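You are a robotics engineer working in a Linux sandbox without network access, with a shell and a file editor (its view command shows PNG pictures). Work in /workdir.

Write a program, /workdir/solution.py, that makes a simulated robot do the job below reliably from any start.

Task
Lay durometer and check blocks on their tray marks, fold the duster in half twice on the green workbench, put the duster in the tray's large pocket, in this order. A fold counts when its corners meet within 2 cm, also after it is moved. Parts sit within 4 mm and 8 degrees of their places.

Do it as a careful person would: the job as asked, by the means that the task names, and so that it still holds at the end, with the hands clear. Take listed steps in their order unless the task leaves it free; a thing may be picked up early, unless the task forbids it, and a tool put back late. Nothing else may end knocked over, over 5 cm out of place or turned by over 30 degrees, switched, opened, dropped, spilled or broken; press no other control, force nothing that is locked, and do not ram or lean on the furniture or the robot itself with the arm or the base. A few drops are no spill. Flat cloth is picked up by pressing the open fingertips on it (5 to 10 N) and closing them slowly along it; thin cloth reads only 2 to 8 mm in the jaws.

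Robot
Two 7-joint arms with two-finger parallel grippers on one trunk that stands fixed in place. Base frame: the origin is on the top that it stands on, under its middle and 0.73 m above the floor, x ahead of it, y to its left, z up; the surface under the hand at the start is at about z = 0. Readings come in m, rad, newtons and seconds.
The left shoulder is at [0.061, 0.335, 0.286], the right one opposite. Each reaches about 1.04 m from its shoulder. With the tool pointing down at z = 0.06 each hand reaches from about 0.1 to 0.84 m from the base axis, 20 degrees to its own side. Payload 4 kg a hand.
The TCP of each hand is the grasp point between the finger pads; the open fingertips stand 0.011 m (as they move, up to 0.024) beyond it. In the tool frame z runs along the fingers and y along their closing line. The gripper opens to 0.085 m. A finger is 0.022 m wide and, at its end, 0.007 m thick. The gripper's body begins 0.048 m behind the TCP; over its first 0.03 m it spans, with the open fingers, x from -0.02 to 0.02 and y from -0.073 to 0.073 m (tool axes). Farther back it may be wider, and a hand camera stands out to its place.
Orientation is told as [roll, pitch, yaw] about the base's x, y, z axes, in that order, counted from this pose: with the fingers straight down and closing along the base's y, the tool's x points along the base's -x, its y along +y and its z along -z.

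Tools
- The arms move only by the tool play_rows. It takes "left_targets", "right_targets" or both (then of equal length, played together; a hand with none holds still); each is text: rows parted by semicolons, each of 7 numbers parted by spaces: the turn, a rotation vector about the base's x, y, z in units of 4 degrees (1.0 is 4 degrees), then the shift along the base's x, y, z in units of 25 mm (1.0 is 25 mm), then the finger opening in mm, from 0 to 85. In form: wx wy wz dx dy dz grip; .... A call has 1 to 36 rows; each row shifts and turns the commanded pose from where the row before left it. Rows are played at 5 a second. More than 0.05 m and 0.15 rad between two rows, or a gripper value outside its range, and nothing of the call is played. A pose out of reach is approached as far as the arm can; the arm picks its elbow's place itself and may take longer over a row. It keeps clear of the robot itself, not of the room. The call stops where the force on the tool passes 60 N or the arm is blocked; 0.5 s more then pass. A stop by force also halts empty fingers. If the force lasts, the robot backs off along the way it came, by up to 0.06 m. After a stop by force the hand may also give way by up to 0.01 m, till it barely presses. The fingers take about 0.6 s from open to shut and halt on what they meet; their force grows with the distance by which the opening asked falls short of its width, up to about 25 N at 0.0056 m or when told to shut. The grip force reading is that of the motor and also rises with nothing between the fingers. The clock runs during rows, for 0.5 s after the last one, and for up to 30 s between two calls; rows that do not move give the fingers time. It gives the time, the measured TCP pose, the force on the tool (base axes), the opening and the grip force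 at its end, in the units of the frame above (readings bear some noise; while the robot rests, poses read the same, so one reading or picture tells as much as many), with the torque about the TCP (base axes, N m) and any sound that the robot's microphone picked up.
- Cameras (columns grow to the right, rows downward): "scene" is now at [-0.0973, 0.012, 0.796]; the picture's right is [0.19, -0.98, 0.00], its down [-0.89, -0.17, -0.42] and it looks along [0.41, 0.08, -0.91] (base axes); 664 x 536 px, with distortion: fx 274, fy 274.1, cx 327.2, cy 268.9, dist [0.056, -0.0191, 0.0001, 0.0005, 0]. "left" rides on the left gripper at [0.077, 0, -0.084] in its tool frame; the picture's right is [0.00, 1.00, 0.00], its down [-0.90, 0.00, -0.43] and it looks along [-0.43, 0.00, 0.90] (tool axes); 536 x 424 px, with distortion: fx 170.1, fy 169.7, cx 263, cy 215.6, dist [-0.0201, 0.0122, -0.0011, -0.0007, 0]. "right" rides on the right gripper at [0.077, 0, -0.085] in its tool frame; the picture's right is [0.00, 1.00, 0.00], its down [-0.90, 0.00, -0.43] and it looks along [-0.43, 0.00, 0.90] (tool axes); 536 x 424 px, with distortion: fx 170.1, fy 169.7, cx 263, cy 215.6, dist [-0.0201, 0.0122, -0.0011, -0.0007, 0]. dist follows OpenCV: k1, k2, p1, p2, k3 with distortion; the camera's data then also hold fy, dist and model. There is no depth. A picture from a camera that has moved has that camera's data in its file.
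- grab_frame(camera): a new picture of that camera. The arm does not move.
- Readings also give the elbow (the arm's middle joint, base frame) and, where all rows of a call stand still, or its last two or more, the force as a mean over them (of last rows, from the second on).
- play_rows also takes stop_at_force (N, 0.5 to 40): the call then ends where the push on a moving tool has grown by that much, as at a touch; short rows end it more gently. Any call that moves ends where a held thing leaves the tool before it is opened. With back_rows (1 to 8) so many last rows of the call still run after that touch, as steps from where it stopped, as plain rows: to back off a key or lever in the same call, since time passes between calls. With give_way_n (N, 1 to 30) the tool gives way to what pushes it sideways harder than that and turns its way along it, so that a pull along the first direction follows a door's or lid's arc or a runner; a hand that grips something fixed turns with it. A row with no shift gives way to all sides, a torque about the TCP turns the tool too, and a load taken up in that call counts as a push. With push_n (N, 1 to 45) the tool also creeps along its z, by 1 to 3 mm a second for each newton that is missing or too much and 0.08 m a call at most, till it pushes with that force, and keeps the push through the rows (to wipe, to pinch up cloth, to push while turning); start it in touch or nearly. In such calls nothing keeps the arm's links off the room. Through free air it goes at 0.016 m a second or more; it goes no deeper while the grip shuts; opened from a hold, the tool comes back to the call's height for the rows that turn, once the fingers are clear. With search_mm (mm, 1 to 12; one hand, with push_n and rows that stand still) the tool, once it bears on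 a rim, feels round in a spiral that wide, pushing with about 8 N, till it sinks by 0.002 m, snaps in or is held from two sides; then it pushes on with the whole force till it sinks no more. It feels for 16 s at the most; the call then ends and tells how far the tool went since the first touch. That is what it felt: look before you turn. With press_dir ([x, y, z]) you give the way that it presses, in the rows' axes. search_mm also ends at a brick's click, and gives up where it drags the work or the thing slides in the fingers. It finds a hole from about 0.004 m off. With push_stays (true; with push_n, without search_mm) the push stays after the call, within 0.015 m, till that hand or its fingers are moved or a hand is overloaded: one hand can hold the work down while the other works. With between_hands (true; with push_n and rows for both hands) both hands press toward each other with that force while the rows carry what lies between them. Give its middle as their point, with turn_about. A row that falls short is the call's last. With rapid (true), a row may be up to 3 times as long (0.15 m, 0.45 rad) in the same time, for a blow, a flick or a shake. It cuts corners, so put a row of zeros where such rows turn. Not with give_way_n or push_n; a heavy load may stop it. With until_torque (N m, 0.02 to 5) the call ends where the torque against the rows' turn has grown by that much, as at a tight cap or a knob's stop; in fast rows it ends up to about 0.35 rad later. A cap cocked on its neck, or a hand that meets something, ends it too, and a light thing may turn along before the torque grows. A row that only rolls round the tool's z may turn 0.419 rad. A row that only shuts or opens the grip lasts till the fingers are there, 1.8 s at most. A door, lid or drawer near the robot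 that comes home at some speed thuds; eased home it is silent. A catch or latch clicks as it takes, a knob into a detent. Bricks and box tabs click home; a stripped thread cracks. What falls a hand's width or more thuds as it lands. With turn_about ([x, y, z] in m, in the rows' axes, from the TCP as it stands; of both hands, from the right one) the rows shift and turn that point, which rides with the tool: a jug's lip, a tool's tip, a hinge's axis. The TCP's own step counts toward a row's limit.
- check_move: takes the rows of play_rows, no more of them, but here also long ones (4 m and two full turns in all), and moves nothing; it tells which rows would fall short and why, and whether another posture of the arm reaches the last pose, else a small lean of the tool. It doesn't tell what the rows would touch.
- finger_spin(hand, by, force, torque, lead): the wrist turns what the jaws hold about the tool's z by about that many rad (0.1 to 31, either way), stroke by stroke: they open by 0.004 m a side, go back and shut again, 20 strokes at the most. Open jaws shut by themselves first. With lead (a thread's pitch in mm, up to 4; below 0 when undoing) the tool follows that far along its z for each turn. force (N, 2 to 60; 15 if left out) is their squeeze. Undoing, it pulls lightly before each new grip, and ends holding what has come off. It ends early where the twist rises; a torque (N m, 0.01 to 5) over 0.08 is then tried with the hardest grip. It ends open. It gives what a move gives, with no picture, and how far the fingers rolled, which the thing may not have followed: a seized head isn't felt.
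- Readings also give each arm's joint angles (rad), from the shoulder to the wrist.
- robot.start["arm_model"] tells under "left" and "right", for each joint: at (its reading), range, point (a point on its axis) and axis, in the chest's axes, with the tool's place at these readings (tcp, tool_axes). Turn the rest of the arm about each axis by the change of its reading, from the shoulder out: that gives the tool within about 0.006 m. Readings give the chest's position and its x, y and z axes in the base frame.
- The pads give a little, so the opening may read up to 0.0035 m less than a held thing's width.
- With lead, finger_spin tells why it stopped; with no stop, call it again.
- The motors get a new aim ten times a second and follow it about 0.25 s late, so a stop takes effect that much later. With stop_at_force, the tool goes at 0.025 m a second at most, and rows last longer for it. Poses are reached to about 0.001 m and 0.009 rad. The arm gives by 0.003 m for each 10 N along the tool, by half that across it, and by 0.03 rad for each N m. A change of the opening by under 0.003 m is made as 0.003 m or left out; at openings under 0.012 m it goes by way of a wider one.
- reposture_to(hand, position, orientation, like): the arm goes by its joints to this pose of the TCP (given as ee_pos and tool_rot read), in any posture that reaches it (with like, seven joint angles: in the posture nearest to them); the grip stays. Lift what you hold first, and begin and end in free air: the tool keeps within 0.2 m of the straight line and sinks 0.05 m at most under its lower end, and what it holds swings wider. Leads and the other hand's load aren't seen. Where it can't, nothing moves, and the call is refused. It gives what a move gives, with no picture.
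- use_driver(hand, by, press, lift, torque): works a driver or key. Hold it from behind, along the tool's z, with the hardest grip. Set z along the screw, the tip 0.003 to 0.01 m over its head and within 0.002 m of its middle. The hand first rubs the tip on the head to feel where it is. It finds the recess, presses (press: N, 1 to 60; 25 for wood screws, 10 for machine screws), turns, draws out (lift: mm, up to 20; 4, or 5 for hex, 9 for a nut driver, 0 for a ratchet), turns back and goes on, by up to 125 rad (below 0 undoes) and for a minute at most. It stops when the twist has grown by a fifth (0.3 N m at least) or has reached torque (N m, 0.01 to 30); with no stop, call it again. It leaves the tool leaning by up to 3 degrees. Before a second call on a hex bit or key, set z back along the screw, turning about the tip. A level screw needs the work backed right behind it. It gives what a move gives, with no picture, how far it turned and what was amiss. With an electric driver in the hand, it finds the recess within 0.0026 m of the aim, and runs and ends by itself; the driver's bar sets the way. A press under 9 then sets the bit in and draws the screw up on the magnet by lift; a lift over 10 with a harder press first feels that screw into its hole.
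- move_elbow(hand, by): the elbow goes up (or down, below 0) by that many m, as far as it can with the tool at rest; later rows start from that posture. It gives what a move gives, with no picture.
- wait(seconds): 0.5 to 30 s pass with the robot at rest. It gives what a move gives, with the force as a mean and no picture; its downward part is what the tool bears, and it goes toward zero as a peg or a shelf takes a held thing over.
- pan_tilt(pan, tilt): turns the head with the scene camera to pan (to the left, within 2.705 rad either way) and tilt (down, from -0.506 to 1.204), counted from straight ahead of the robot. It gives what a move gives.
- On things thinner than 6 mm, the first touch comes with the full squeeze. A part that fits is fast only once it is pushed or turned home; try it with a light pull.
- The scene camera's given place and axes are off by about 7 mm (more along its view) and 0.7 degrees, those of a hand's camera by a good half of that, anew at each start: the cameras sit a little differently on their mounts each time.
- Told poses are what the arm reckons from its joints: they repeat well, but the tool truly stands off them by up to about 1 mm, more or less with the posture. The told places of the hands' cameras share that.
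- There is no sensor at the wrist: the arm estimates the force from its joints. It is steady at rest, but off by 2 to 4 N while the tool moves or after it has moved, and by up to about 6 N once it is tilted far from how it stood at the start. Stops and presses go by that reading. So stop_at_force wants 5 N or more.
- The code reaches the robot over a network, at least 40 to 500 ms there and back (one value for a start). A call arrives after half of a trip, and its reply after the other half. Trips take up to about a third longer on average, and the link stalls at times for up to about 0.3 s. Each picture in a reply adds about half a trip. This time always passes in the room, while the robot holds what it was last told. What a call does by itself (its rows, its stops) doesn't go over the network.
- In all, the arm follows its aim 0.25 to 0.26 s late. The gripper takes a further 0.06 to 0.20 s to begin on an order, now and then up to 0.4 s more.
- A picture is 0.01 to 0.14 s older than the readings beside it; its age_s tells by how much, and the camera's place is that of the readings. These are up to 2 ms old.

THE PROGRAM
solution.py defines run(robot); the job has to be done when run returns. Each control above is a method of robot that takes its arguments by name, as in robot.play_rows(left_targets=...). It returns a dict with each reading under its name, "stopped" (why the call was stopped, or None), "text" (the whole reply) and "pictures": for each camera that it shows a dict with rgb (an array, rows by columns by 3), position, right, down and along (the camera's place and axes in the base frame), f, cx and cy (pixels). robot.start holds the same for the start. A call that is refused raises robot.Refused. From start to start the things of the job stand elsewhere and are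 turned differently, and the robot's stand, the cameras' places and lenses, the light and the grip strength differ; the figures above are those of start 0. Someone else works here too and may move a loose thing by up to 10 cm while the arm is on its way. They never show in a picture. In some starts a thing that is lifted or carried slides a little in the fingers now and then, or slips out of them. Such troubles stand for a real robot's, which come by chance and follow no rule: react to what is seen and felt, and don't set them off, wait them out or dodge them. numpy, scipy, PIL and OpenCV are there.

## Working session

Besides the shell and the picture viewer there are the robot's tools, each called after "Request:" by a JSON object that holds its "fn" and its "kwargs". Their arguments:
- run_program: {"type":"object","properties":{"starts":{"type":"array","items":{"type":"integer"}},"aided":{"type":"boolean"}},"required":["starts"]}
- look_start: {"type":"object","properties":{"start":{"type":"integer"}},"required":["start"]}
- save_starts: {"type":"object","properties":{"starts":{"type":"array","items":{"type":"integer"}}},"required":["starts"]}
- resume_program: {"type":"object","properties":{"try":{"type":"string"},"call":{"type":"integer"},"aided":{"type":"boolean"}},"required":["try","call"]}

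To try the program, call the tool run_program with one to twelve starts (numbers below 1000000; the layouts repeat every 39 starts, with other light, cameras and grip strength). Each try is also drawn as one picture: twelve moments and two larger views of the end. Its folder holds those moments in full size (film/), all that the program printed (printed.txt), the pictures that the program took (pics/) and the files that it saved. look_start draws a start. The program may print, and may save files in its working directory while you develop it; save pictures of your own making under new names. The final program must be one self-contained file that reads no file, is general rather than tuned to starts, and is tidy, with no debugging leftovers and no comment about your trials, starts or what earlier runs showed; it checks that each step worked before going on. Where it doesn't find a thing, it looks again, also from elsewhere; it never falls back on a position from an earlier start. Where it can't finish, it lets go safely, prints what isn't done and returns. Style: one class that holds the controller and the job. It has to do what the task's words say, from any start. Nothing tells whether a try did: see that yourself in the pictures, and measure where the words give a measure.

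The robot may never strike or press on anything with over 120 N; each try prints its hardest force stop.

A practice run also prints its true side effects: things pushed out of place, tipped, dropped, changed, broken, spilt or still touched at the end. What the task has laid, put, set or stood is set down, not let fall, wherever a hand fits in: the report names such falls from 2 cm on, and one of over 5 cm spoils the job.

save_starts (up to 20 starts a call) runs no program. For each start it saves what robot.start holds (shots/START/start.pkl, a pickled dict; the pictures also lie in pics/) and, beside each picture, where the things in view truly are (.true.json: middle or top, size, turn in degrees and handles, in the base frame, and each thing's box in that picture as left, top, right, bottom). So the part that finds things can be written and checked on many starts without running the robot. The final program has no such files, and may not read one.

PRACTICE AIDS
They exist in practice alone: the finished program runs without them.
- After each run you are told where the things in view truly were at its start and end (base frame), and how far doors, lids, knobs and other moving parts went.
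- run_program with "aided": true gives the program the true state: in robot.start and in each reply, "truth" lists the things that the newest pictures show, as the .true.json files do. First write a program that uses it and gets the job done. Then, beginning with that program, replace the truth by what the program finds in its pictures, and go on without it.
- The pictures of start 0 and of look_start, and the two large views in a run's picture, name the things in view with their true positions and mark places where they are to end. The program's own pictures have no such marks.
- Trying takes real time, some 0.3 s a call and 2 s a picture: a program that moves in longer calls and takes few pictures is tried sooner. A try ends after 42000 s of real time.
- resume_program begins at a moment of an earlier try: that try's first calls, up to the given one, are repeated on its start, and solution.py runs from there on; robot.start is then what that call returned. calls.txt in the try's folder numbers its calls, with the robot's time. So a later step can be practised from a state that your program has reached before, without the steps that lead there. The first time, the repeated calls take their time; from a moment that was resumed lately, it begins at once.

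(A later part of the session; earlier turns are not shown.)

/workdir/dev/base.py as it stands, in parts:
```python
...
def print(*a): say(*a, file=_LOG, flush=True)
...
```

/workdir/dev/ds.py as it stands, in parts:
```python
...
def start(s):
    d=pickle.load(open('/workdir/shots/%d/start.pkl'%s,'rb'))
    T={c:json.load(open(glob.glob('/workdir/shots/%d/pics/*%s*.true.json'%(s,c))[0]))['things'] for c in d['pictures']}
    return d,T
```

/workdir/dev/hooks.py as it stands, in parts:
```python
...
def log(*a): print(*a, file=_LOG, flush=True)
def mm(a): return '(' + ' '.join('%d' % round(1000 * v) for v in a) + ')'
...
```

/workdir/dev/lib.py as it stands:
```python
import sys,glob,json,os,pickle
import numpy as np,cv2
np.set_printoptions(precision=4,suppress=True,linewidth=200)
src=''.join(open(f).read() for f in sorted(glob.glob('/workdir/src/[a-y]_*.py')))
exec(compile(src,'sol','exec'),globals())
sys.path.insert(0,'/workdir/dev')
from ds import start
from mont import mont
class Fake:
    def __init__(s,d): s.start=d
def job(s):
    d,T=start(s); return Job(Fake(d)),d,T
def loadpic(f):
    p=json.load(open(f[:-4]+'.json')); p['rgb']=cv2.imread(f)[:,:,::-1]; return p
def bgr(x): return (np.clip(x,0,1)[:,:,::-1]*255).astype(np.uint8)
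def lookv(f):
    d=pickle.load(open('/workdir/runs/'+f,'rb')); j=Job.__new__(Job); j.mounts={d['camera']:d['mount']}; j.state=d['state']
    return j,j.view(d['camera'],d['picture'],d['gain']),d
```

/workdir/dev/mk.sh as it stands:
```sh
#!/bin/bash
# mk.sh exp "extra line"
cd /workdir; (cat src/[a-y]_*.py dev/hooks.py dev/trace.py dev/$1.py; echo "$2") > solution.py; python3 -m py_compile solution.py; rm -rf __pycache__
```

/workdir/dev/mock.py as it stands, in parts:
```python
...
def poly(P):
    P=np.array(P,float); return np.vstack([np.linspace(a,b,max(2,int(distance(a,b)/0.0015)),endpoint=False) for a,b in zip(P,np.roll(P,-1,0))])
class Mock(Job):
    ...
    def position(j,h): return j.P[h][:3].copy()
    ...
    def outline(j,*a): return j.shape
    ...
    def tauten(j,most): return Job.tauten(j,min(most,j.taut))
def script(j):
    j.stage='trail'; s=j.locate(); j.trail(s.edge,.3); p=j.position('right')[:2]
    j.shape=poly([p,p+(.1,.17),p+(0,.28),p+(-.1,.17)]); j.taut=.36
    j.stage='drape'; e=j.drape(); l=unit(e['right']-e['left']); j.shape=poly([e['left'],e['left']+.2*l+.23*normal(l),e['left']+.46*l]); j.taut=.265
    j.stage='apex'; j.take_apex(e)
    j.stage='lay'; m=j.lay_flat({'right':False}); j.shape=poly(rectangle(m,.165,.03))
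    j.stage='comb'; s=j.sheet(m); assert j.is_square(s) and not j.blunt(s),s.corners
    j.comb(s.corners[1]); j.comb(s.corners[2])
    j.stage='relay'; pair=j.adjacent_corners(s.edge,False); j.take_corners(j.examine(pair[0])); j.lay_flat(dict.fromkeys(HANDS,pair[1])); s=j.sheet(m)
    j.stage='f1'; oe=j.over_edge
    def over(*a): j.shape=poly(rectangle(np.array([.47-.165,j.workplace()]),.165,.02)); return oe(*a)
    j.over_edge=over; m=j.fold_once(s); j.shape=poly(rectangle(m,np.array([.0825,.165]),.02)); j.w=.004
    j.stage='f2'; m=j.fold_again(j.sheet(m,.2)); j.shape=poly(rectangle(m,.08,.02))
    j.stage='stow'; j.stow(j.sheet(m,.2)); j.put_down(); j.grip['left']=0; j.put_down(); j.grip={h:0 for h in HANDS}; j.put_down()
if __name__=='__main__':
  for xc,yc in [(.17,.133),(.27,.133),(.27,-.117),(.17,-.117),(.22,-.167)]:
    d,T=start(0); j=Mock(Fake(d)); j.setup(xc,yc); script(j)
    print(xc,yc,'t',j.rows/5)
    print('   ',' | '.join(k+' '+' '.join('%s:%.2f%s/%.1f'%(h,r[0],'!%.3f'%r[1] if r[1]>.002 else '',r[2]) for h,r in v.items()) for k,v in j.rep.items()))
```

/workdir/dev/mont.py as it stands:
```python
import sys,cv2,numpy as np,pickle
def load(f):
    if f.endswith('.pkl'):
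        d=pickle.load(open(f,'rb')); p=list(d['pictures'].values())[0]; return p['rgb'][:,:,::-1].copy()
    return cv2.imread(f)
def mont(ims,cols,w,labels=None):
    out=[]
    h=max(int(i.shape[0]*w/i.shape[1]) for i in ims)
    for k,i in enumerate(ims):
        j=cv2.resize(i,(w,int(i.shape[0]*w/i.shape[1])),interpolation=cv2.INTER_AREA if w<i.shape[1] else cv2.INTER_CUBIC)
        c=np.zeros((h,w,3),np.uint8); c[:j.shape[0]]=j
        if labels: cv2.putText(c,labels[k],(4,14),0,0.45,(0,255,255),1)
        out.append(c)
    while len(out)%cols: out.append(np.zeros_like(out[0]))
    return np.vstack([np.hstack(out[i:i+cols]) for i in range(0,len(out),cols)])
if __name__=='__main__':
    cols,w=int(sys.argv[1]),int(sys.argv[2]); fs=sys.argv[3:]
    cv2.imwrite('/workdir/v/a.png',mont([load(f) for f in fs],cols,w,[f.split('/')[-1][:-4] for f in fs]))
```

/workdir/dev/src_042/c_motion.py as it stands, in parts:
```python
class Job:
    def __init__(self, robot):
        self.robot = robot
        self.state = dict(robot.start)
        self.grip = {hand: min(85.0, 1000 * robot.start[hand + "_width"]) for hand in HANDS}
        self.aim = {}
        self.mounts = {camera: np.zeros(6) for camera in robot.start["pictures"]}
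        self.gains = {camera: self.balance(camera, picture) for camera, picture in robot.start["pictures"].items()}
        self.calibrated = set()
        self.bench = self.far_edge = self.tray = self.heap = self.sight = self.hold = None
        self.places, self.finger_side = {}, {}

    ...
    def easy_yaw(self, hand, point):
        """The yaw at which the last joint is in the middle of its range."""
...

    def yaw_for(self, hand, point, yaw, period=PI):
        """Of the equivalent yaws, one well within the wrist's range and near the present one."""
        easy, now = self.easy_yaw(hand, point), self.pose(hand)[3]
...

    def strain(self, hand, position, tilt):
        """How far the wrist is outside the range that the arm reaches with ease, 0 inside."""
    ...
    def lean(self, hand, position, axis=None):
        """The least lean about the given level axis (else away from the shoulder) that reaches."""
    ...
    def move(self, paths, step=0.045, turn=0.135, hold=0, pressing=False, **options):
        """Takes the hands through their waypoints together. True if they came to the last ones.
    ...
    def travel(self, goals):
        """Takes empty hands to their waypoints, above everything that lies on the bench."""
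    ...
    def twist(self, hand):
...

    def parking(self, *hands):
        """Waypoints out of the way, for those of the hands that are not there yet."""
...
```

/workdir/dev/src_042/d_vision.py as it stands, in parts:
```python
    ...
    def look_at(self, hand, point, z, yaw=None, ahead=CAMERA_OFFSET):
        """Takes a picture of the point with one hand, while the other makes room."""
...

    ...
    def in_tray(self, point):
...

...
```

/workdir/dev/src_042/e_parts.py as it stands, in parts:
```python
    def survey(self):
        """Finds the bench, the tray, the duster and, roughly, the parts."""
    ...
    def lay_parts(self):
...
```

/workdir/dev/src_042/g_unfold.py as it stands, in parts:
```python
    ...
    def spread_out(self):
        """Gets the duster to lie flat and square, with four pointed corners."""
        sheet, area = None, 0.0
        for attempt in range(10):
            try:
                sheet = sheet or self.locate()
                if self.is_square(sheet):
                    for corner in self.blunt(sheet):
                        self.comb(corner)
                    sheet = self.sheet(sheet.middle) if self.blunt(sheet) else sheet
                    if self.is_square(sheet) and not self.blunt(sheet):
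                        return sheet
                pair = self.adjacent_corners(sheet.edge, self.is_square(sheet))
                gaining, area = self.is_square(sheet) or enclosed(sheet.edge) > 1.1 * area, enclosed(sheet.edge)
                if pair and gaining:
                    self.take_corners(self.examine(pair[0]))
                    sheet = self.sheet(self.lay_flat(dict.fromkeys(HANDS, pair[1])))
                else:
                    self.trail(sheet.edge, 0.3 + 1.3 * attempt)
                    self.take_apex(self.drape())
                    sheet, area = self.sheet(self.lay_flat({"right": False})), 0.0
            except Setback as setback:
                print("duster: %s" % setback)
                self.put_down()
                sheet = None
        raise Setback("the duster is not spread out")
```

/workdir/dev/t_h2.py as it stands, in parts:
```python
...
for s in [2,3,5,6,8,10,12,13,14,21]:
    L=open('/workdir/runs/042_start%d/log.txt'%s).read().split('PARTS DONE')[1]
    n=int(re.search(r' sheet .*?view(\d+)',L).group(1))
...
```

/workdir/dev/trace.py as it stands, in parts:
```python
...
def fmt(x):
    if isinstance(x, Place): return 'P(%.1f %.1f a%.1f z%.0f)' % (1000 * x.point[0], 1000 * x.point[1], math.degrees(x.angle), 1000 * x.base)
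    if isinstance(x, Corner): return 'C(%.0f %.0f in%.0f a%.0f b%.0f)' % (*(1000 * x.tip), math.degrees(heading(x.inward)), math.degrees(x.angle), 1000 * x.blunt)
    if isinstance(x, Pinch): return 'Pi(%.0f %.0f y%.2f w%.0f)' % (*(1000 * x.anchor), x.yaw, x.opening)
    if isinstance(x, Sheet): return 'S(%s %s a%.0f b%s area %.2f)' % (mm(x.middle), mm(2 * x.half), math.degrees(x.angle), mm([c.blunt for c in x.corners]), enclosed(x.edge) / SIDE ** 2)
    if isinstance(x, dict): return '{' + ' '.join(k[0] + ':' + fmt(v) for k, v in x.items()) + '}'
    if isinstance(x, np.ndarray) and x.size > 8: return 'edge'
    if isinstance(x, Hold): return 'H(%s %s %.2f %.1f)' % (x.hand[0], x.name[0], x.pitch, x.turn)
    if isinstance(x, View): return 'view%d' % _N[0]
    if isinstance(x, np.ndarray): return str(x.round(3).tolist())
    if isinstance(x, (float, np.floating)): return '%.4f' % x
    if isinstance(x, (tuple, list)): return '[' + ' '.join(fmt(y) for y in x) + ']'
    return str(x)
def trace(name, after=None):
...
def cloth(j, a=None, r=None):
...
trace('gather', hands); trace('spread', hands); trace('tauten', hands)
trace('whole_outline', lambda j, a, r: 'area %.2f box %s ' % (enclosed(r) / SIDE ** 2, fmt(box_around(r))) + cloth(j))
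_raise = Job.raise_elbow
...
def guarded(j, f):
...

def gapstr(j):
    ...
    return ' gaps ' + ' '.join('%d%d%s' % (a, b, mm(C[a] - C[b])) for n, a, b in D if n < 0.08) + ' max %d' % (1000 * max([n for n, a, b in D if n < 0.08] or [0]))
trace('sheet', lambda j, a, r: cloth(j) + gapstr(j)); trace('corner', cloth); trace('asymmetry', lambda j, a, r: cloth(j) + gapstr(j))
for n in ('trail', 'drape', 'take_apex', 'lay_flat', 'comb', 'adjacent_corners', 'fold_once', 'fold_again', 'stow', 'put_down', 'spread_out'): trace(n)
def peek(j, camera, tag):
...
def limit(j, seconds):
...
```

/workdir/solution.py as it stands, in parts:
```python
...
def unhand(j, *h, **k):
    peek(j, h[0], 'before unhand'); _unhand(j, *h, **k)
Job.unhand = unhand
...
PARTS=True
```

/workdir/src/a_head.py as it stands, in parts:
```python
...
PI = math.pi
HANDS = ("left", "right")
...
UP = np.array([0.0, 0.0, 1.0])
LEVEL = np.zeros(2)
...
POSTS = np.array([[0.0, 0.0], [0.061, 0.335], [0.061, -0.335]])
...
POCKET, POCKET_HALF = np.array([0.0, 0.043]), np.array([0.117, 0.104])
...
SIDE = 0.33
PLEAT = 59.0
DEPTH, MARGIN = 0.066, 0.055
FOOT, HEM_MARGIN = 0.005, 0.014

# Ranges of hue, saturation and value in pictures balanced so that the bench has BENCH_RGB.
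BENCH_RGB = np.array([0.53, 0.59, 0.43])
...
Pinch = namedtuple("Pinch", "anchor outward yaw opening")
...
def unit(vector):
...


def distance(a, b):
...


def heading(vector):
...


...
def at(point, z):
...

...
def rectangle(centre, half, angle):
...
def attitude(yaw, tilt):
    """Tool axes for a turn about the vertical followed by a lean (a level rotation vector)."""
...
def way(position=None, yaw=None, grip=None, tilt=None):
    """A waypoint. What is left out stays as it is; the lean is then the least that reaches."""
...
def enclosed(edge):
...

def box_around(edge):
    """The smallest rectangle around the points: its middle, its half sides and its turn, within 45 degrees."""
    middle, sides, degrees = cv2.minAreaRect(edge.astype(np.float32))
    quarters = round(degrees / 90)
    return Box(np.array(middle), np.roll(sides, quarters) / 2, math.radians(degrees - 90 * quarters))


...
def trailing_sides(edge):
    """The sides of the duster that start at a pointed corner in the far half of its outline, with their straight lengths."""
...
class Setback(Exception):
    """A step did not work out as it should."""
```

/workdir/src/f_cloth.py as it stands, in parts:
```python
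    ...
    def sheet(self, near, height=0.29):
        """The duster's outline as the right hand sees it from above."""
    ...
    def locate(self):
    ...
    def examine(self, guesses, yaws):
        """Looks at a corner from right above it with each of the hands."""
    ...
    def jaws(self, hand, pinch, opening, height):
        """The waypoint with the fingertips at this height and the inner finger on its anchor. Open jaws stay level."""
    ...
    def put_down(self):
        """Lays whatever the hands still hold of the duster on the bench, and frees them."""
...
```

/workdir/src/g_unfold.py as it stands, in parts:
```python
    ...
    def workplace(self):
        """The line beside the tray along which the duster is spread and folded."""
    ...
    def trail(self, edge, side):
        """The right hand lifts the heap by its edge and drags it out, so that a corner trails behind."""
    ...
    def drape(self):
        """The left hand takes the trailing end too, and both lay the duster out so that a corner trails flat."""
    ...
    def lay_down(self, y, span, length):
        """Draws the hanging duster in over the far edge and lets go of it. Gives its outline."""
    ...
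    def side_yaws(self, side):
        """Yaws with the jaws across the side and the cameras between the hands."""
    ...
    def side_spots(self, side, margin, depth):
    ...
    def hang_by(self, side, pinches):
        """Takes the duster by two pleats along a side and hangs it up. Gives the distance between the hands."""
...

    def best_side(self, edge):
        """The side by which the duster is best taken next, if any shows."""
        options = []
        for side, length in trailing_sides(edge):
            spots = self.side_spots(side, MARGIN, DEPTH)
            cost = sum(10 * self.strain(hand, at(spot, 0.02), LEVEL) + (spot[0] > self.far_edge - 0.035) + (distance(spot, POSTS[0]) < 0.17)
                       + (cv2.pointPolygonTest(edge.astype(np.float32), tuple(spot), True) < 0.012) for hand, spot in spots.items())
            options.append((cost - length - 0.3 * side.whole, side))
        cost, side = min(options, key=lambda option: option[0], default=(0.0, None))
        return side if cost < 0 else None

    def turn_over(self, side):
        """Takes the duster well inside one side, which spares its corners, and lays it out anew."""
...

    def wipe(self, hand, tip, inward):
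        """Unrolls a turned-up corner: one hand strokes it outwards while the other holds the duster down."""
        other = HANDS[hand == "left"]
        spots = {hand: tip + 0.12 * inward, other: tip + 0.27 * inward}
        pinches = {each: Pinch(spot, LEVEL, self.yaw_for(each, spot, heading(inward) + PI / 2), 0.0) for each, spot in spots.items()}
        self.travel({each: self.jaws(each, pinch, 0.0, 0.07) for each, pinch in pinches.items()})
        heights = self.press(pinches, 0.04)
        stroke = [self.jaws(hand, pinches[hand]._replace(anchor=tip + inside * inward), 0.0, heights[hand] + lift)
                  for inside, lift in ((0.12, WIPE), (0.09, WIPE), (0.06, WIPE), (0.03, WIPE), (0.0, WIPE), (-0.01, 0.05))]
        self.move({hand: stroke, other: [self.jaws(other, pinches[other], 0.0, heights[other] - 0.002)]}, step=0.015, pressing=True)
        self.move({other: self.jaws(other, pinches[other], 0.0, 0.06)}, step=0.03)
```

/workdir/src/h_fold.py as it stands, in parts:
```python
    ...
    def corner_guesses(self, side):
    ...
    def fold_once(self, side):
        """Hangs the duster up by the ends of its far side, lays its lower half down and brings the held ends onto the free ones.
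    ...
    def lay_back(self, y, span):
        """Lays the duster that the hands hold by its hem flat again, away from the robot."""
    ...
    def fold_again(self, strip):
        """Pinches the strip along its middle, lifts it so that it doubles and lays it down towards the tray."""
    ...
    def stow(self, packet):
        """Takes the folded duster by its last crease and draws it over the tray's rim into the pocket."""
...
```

```bash
cd /workdir; cat >> src/h_fold.py <<'EOF'

    def smooth_corners(self, edge):
        """Wipes the near corners of the spread duster flat, where they are turned up. Gives its outline."""
        box = box_around(edge)
        for tip in rectangle(box.middle, box.half, box.angle)[1:3]:
            if distance(edge, tip).min() > 0.011 and enclosed(edge) > 0.75 * SIDE ** 2:
                self.wipe("left" if tip[1] > box.middle[1] else "right", tip, unit(box.middle - tip))
                edge = None if False else edge
        return self.sheet(box.middle)

    def first_fold(self):
        """Spreads the duster out, whatever way it lies, and folds it once. Gives the side where its corners meet."""
        edge, turns = None, 0
        for attempt in range(14):
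            try:
                edge = self.locate() if edge is None else edge
                share = enclosed(edge) / SIDE ** 2
                side = self.best_side(edge) if share > 0.38 and turns < 3 else None
                turns += 1
                if side is None:
                    self.trail(edge, 0.3 + 1.3 * attempt)
                    edge, turns = self.drape(), 0
                elif side.whole and share > 0.6:
                    lower = self.fold_once(side)
                    if lower:
                        return lower
                    edge = self.smooth_corners(self.locate())
                else:
                    edge = self.turn_over(side)
            except Setback as setback:
                print("duster: %s" % setback)
                self.put_down()
                edge = None
        raise Setback("the duster is not folded")
EOF
sed -i '/edge = None if False else edge/d' src/h_fold.py
cat >> src/a_head.py <<'EOF'
EOF
python3 - <<'EOF'
import re
p='/workdir/src/a_head.py'; s=open(p).read()
s=s.replace("FOOT, HEM_MARGIN = 0.005, 0.014\n","FOOT, HEM_MARGIN = 0.005, 0.014\nHEM, ROPE_TURN, WIPE, UNPINCH = 59.0, 0.0, 0.0015, 0.0\n")
s=s.replace("self.places, self.finger_side = {}, {}","self.places = {}")
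open(p,'w').write(s)
p='/workdir/dev/trace.py'; s=open(p).read()
s=re.sub(r"    if isinstance\(x, Sheet\).*\n","""    if isinstance(x, Side): return 'Sd(%s %s in%.0f %s L%.0f)' % (mm(x.ends['left']), mm(x.ends['right']), math.degrees(heading(x.inward)), 'W' if x.whole else '-', 1000 * distance(*x.ends.values()))
    if isinstance(x, Box): return 'B(%s %s a%.0f)' % (mm(x.middle), mm(2 * x.half), math.degrees(x.angle))
""",s)
s=s.replace("if isinstance(x, np.ndarray) and x.size > 8: return 'edge'","if isinstance(x, np.ndarray) and x.size > 8: return 'E%.2f' % (enclosed(x) / SIDE ** 2)")
s=s.replace("trace('whole_outline', lambda j, a, r: 'area %.2f box %s ' % (enclosed(r) / SIDE ** 2, fmt(box_around(r))) + cloth(j))","trace('whole_outline', cloth)")
s=s.replace("trace('sheet', lambda j, a, r: cloth(j) + gapstr(j))","trace('sheet', lambda j, a, r: fmt(box_around(r)) + ' ' + cloth(j) + gapstr(j))")
s=s.replace("('trail', 'drape', 'take_apex', 'lay_flat', 'comb', 'adjacent_corners', 'fold_once', 'fold_again', 'stow', 'put_down', 'spread_out')","('trail', 'drape', 'best_side', 'turn_over', 'wipe', 'lower_side', 'lay_back', 'fold_once', 'fold_again', 'stow', 'put_down')")
open(p,'w').write(s)
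EOF
cat > dev/u2.py <<'EOF'
_unhand = Job.unhand
def unhand(j, *h, **k):
    peek(j, h[0], 'before unhand'); _unhand(j, *h, **k)
Job.unhand = unhand
_spread = Job.spread
def spread(j, pinches, *a, **k):
    peek(j, list(pinches)[0], 'before spread'); _spread(j, pinches, *a, **k)
Job.spread = spread
def folds(j):
    lower = j.first_fold()
    mid = (lower.ends['left'] + lower.ends['right']) / 2 + 0.08 * lower.inward
    j.examine(j.corner_guesses(lower), j.side_yaws(lower))
    strip = box_around(j.sheet(mid, 0.2))
    packet = box_around(j.sheet(j.fold_again(strip), 0.15))
    j.stow(packet)
    j.look_at('left', j.in_tray(POCKET), 0.15); peek(j, 'left', 'END')
def everything(j):
    k = int(abs(j.robot.start['left_ee_pos'][0]) * 1e4 + abs(j.robot.start['right_ee_pos'][1]) * 1e4)
    variant(k)
    j.survey()
    if PARTS: j.lay_parts()
    log('PARTS DONE', DEPTH, HEM, ROPE_TURN, UNPINCH, FOOT); limit(j, LIMIT)
    try: return folds(j)
    except Setback as e: log('SETBACK', e); j.put_down()
def run(robot): guarded(Job(robot), everything)
EOF
cat > dev/mock_script.py <<'EOF'
EOF
python3 - <<'EOF'
p='/workdir/dev/mock.py'; s=open(p).read()
a=s.index("def script(j):"); b=s.index("if __name__")
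s=s[:a]+'''def script(j):
    j.stage='trail'; e=j.locate(); j.trail(e,.3); p=j.position('right')[:2]
    j.shape=poly([p,p+(.1,.17),p+(0,.28),p+(-.1,.17)]); j.taut=.33
    ld=j.lay_down
    def lay(y,span,length):
        near=min(j.far_edge-length-.06,.27); j.shape=nxt(near,y); return ld(y,span,length)
    j.lay_down=lay
    nxt=lambda near,y: poly([(near-.02,y+.22),(near+.24,y+.0),(near-.02,y-.22)])
    j.stage='drape'; e=j.drape(); side=j.best_side(e); print('   side',side and {k:v.round(3) for k,v in side.ends.items()},side and side.whole)
    nxt=lambda near,y: poly(rectangle(np.array([near+.27-.15,y]),np.array([.15,.165]),.02))
    j.stage='turn'; e=j.turn_over(side); side=j.best_side(e); assert side.whole
    j.stage='wipe'; b=box_around(e); T=rectangle(b.middle,b.half,b.angle)
    for t in T[1:3]: j.wipe('left' if t[1]>b.middle[1] else 'right',t,unit(b.middle-t))
    j.stage='f1'; oe=j.over_edge
    def over(*a): j.shape=poly(rectangle(np.array([.47-.165,j.workplace()]),.165,.02)); return oe(*a)
    j.over_edge=over; lower=j.fold_once(side); assert lower
    j.stage='back'; j.grip={h:0 for h in HANDS}; j.lay_back(j.workplace(),.3)
    m=(lower.ends['left']+lower.ends['right'])/2+.0825*lower.inward; j.shape=poly(rectangle(m,np.array([.0825,.165]),.02)); j.w=.004
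    j.stage='f2'; m=j.fold_again(box_around(j.sheet(m,.2))); j.shape=poly(rectangle(m,.08,.02))
    j.stage='stow'; j.stow(box_around(j.sheet(m,.2))); j.put_down(); j.grip['left']=0; j.put_down(); j.grip={h:0 for h in HANDS}; j.put_down()
'''+s[b:]
open(p,'w').write(s)
EOF
rm dev/mock_script.py; cd dev; python3 mock.py
```

```text
   side None NoneTraceback (most recent call last):
  File "/workdir/dev/mock.py", line 50, in <module>
    d,T=start(0); j=Mock(Fake(d)); j.setup(xc,yc); script(j)
                                                   ~~~~~~^^^
  File "/workdir/dev/mock.py", line 38, in script
    j.stage='turn'; e=j.turn_over(side); side=j.best_side(e); assert side.whole
                      ~~~~~~~~~~~^^^^^^
  File "sol", line 1234, in turn_over
  File "sol", line 1209, in side_yaws
AttributeError: 'NoneType' object has no attribute 'ends'
```

```bash
cd /workdir; python3 - <<'EOF'
p='/workdir/src/g_unfold.py'; s=open(p).read()
a=s.index("    def best_side"); b=s.index("    def wipe")
s=s[:a]+'''    def deep_spots(self, edge, side):
        """Points on the duster well inside the ends of the side, as far as there are such."""
        margin = min(MARGIN, distance(*side.ends.values()) / 2 - 0.105)
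        options = [self.side_spots(side, margin + more, depth) for more in (0.01, 0.0) for depth in np.linspace(0.025, DEPTH, 5)]
        return {hand: spot for spots in options for hand, spot in spots.items() if depth_in(edge, spot) > 0.014}

    def best_side(self, edge):
        """The side by which the duster is best taken next, if any shows."""
        options = []
        for side, length in trailing_sides(edge):
            spots = self.deep_spots(edge, side)
            cost = sum(10 * self.strain(hand, at(spot, 0.02), LEVEL) + (spot[0] > self.far_edge - 0.035) + (distance(spot, POSTS[0]) < 0.17)
                       for hand, spot in spots.items())
            options.append((cost + 2 - len(spots) - length - 0.3 * side.whole, side))
        cost, side = min(options, key=lambda option: option[0], default=(0.0, None))
        return side if cost < 0 else None

    def turn_over(self, edge, side):
        """Takes the duster well inside one side, which spares its corners, and lays it out anew."""
        yaws, spots = self.side_yaws(side), self.deep_spots(edge, side)
        pinches = {hand: Pinch(spots[hand], LEVEL, yaws[hand], PLEAT) for hand in HANDS}
        self.travel({hand: self.jaws(hand, pinch, PLEAT, 0.08) for hand, pinch in pinches.items()})
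        return self.lay_down(self.workplace(), self.hang_by(side, pinches), SIDE - DEPTH - 0.01)

'''+s[b:]
open(p,'w').write(s)
p='/workdir/src/a_head.py'; s=open(p).read()
s=s.replace('''def box_around(edge):''','''def depth_in(edge, point):
    return cv2.pointPolygonTest(edge.astype(np.float32), (float(point[0]), float(point[1])), True)


def box_around(edge):''')
open(p,'w').write(s)
p='/workdir/src/h_fold.py'; s=open(p).read()
s=s.replace("self.turn_over(side)","self.turn_over(edge, side)")
open(p,'w').write(s)
p='/workdir/dev/mock.py'; s=open(p).read()
s=s.replace("j.turn_over(side)","j.turn_over(e,side)")
open(p,'w').write(s)
EOF
cd dev; python3 mock.py
```

```text
   side {'left': array([0.188, 0.133]), 'right': array([ 0.44, -0.08])} False
0.17 0.133 t 196.4
    trail l:0.00/1.5 r:0.20/1.5 | drape l:0.00/1.4 r:0.30/1.2 | turn l:0.00/0.8 r:0.06/1.4 | wipe l:0.14/2.2 r:0.32/2.0 | f1 l:0.00/0.9 r:0.00/1.1 | back l:0.00/0.7 r:0.00/0.8 | f2 r:0.00/1.2 l:0.00/2.0 | stow r:0.00/2.7 l:0.08/1.5
   side {'left': array([0.258, 0.133]), 'right': array([ 0.51, -0.08])} False
0.27 0.133 t 197.2
    trail l:0.00/1.5 r:0.20/1.5 | drape l:0.22/1.4 r:0.10/1.1 | turn l:0.22/0.8 r:0.16/1.5 | wipe l:0.00/2.0 r:0.14/1.8 | f1 l:0.18/1.0 r:0.12/1.1 | back l:0.00/0.8 r:0.00/0.9 | f2 r:0.00/1.2 l:0.00/2.0 | stow r:0.00/2.7 l:0.00/1.5
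   side {'left': array([0.258, 0.013]), 'right': array([ 0.51, -0.2 ])} False
0.27 -0.117 t 198.0
    trail l:0.00/1.5 r:0.10/2.0 | drape l:0.38/1.5 r:0.16/0.8 | turn l:0.42/0.7 r:0.14/1.8 | wipe l:0.00/2.2 r:0.28/1.3 | f1 l:0.36/0.7 r:0.06/1.4 | back l:0.00/0.5 r:0.00/1.2 | f2 r:0.00/0.9 l:0.00/1.8 | stow r:0.00/1.9 l:0.00/2.1
   side {'left': array([0.188, 0.013]), 'right': array([ 0.44, -0.2 ])} False
0.17 -0.117 t 198.0
    trail l:0.00/1.5 r:0.10/1.5 | drape l:0.14/1.6 r:0.40/0.9 | turn l:0.20/0.9 r:0.40/1.7 | wipe l:0.00/0.9 r:0.54/1.4 | f1 l:0.12/0.6 r:0.00/1.5 | back l:0.00/0.5 r:0.00/1.2 | f2 r:0.00/0.9 l:0.00/1.8 | stow r:0.00/1.9 l:0.06/2.3
   side {'left': array([ 0.238, -0.037]), 'right': array([ 0.49, -0.25])} False
0.22 -0.167 t 199.2
    trail l:0.00/1.5 r:0.08/1.5 | drape l:0.34/1.5 r:0.18/0.7 | turn l:0.40/0.8 r:0.24/1.9 | wipe l:0.00/0.9 r:0.30/1.2 | f1 l:0.32/0.6 r:0.00/1.5 | back l:0.00/0.5 r:0.00/1.6 | f2 r:0.00/0.8 l:0.14/1.7 | stow r:0.00/1.5 l:0.04/2.4
```

```bash
cd /workdir/dev; cat ds.py; python3 - <<'EOF'
from lib import *
for s in range(39):
    d,T=start(s)
    TT=T if isinstance(T,list) else T
    things=[t for t in (TT if isinstance(TT,list) else sum(TT.values(),[]))]
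    seen={}
    for t in things:
        if t['name'] in('check block','dial durometer'): seen[tuple(np.round(t['centre'][:2],2))]=1
    tr=[t for t in things if 'tray' in t['name']][0]
    du=[t for t in things if t['name']=='duster'][0]
    print(s,'tray',np.round(tr['centre'][:2],2),'wp %.2f'%min(tr['centre'][1]-.125-.205,-.03),'du',np.round(du['centre'][:2],2),' parts',[tuple(map(float,k)) for k in seen])
EOF
```

```text
import sys,json,glob,pickle,numpy as np,cv2
sys.path.insert(0,'/workdir/dev')
def start(s):
    d=pickle.load(open('/workdir/shots/%d/start.pkl'%s,'rb'))
    T={c:json.load(open(glob.glob('/workdir/shots/%d/pics/*%s*.true.json'%(s,c))[0]))['things'] for c in d['pictures']}
    return d,TTraceback (most recent call last):
  File "<stdin>", line 11, in <module>
KeyError: 'centre'
```

```bash
cd /workdir/dev; python3 - <<'EOF'
from lib import *
for s in range(39):
    d,T=start(s)
    things=sum(T.values(),[])
    seen={}
    for t in things:
        if t['name'] in('check block','dial durometer'): seen[tuple(np.round(t['centre'][:2],2))]=1
    tr=[t for t in things if 'tray' in t['name'] and 'centre' in t][0]
    du=[t for t in things if t['name']=='duster'][0]
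    if s==0: print(du)
    wp=min(tr['centre'][1]-.125-.205,-.03)
    print(s,'tray',np.round(tr['centre'][:2],2),'wp %.2f'%wp,'clear %.2f'%(wp-max(k[1] for k in seen)),' parts',[tuple(map(float,k)) for k in seen])
EOF
```

```text
{'name': 'duster', 'centre': [0.424, -0.053, 0.02], 'corners': [[0.31, -0.016, 0.018], [0.398, -0.152, 0.001], [0.523, -0.041, 0.001], [0.409, 0.049, 0.017]], 'top_z': 0.055, 'own_corners': [[0.507, -0.083, 0.021], [0.476, 0.027, 0.001], [0.422, -0.005, 0.033], [0.398, -0.152, 0.001]], 'lies_open': 0.25, 'box': [347, 208, 410, 263]}
0 tray [0.41 0.34] wp -0.03 clear 0.23  parts [(0.5, -0.39), (0.19, -0.35), (0.28, -0.36), (0.5, -0.26)]
1 tray [0.41 0.34] wp -0.03 clear 0.17  parts [(0.22, -0.27), (0.48, -0.28), (0.56, -0.27), (0.37, -0.2)]
2 tray [0.36 0.4 ] wp -0.03 clear 0.10  parts [(0.19, -0.13), (0.42, -0.28), (0.33, -0.19), (0.33, -0.25)]
3 tray [0.41 0.14] wp -0.18 clear 0.21  parts [(0.49, -0.39), (0.26, -0.62), (0.35, -0.49), (0.26, -0.45)]Traceback (most recent call last):
  File "<stdin>", line 8, in <module>
IndexError: list index out of range
```

```bash
cd /workdir/dev; python3 - <<'EOF'
from lib import *
for s in range(39):
    d,T=start(s)
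    things=sum(T.values(),[])
    seen={}
    for t in things:
        if t['name'] in('check block','dial durometer'): seen[tuple(np.round(t['centre'][:2],2))]=1
    j=Job(Fake(d)); j.survey()
    wp=j.workplace()
    print(s,'tray',np.round(j.tray.point,2),'wp %.2f'%wp,'clear %.2f'%(wp-max(k[1] for k in seen)),' parts',[tuple(map(float,k)) for k in seen])
EOF
```

```text
0 tray [0.42 0.35] wp -0.03 clear 0.23  parts [(0.5, -0.39), (0.19, -0.35), (0.28, -0.36), (0.5, -0.26)]
1 tray [0.41 0.33] wp -0.03 clear 0.17  parts [(0.22, -0.27), (0.48, -0.28), (0.56, -0.27), (0.37, -0.2)]
2 tray [0.36 0.37] wp -0.03 clear 0.10  parts [(0.19, -0.13), (0.42, -0.28), (0.33, -0.19), (0.33, -0.25)]
3 tray [0.41 0.16] wp -0.18 clear 0.21  parts [(0.49, -0.39), (0.26, -0.62), (0.35, -0.49), (0.26, -0.45)]
4 tray [0.34 0.22] wp -0.14 clear 0.13  parts [(0.4, -0.27), (0.3, -0.38), (0.4, -0.47), (0.17, -0.36)]
5 tray [0.36 0.38] wp -0.03 clear 0.04  parts [(0.4, -0.27), (0.28, -0.37), (0.43, -0.07), (0.51, -0.3)]
6 tray [0.37 0.2 ] wp -0.14 clear 0.20  parts [(0.43, -0.45), (0.34, -0.34), (0.47, -0.54), (0.23, -0.38)]Traceback (most recent call last):
  File "<stdin>", line 8, in <module>
  File "sol", line 723, in survey
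  File "sol", line 739, in find_marks
  File "sol", line 739, in <genexpr>
  File "sol", line 731, in views
  File "sol", line 464, in look
AttributeError: 'Fake' object has no attribute 'grab_frame'
```

```bash
cd /workdir; cat >> dev/u2.py <<'EOF'
def clear_parts(j):
    "dev only: moves the parts aside by their true places"
    T = [t for t in j.robot.start.get('truth', []) if t['name'] in ('check block', 'dial durometer')]
    T = list({tuple(np.round(t['centre'][:2], 2)): t for t in T}.values())
    T = [t for t in T if t['centre'][1] > j.workplace() - 0.40]
    j.travel(j.parking('left'))
    for k, t in enumerate(T):
        name = 'durometer' if t['name'][0] == 'd' else 'red'; p = np.array(t['centre'][:2]); a = math.radians(t['yaw'])
        yaw = j.yaw_for('right', p, a, PI if name == 'durometer' else PI / 2)
        tilt = j.lean('right', at(p, 0.03)); axes = attitude(yaw, tilt)
        g = at(p, 0.008) - axes[:, 2] * 0.02
        j.travel({'right': way(g + 0.07 * UP, yaw, 60, tilt)})
        j.move({'right': [way(g, tilt=tilt), way(grip=0), way(), way()]})
        out = np.array([0.16 + 0.07 * k, min(j.workplace() - 0.52, -0.62)])
        j.move({'right': [way(g + 0.06 * UP, tilt=tilt), way(at(out, 0.06), j.easy_yaw('right', out) + j.twist('right')), way(at(out, 0.035)), way(grip=60), way(), way(at(out, .11))]}, step=0.049)
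EOF
sed -i 's/    if PARTS: j.lay_parts()/    j.lay_parts() if PARTS else clear_parts(j)/' dev/u2.py
grep -n "yaw" shots/0/pics/*scene*.true.json | head -3; python3 - <<'EOF'
import json,glob
T=json.load(open(glob.glob('/workdir/shots/0/pics/*scene*.true.json')[0]))['things']
for t in T:
    if t['name'] in ('check block','dial durometer'): print(t)
import pickle
for s in (0,1,2,3,4,5,6,8,9,11,13,14,20,25):
    d=pickle.load(open('/workdir/shots/%d/start.pkl'%s,'rb'))
    print(s,int(abs(d['left_ee_pos'][0]) * 1e4 + abs(d['right_ee_pos'][1]) * 1e4)%12, end='; ')
EOF
```

```text
1:{"time_s": 0.0, "things": [{"name": "dial durometer", "centre": [0.496, -0.39, 0.012], "size": [0.103, 0.05, 0.024], "yaw": -127.0, "tilt": 0, "foot_top_z": [0.0, 0.024], "box": [468, 216, 503, 246]}, {"name": "check block", "centre": [0.186, -0.348, 0.01], "size": [0.03, 0.03, 0.02], "yaw": -147.0, "tilt": 0, "foot_top_z": [0.0, 0.02], "box": [463, 312, 481, 327]}, {"name": "check block", "centre": [0.278, -0.361, 0.01], "size": [0.03, 0.03, 0.02], "yaw": -57.0, "tilt": 0, "foot_top_z": [0.0, 0.02], "box": [467, 283, 484, 297]}, {"name": "check block", "centre": [0.503, -0.263, 0.01], "size": [0.03, 0.03, 0.02], "yaw": 106.0, "tilt": 0, "foot_top_z": [0.0, 0.02], "box": [437, 217, 450, 228]}, {"name": "duster", "centre": [0.424, -0.053, 0.02], "corners": [[0.31, -0.016, 0.018], [0.398, -0.152, 0.001], [0.523, -0.041, 0.001], [0.409, 0.049, 0.017]], "top_z": 0.055, "own_corners": [[0.507, -0.083, 0.021], [0.476, 0.027, 0.001], [0.422, -0.005, 0.033], [0.398, -0.152, 0.001]], "lies_open": 0.25, "box": [347, 208, 410, 263]}, {"name": "green workbench", "top": [0.27, 0.083, 0.0], "size": [1.105, 0.68], "yaw": 90.0}, {"name": "tray's large pocket", "top": [0.367, 0.345, 0.008], "size": [0.234, 0.208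], "yaw": 90.0}, {"name": "wooden kit tray", "centre": [0.41, 0.345, 0.015], "size": [0.25, 0.31, 0.03], "yaw": 90.0, "tilt": 0, "foot_top_z": [0.0, 0.03], "box": [206, 172, 307, 264]}]}
{'name': 'dial durometer', 'centre': [0.496, -0.39, 0.012], 'size': [0.103, 0.05, 0.024], 'yaw': -127.0, 'tilt': 0, 'foot_top_z': [0.0, 0.024], 'box': [468, 216, 503, 246]}
{'name': 'check block', 'centre': [0.186, -0.348, 0.01], 'size': [0.03, 0.03, 0.02], 'yaw': -147.0, 'tilt': 0, 'foot_top_z': [0.0, 0.02], 'box': [463, 312, 481, 327]}
{'name': 'check block', 'centre': [0.278, -0.361, 0.01], 'size': [0.03, 0.03, 0.02], 'yaw': -57.0, 'tilt': 0, 'foot_top_z': [0.0, 0.02], 'box': [467, 283, 484, 297]}
{'name': 'check block', 'centre': [0.503, -0.263, 0.01], 'size': [0.03, 0.03, 0.02], 'yaw': 106.0, 'tilt': 0, 'foot_top_z': [0.0, 0.02], 'box': [437, 217, 450, 228]}
0 1; 1 0; 2 10; 3 9; 4 5; 5 2; 6 10; 8 1; 9 0; 11 9; 13 7; 14 3; 20 4; 25 9; 
```

```bash
cd /workdir; dev/mk.sh u2 "PARTS, LIMIT = False, 230
def variant(k):
    global ROPE_TURN, UNPINCH
    ROPE_TURN = (k % 2) * PI / 2; UNPINCH = float(k // 2 % 2)"
```

```text
(no output)
```

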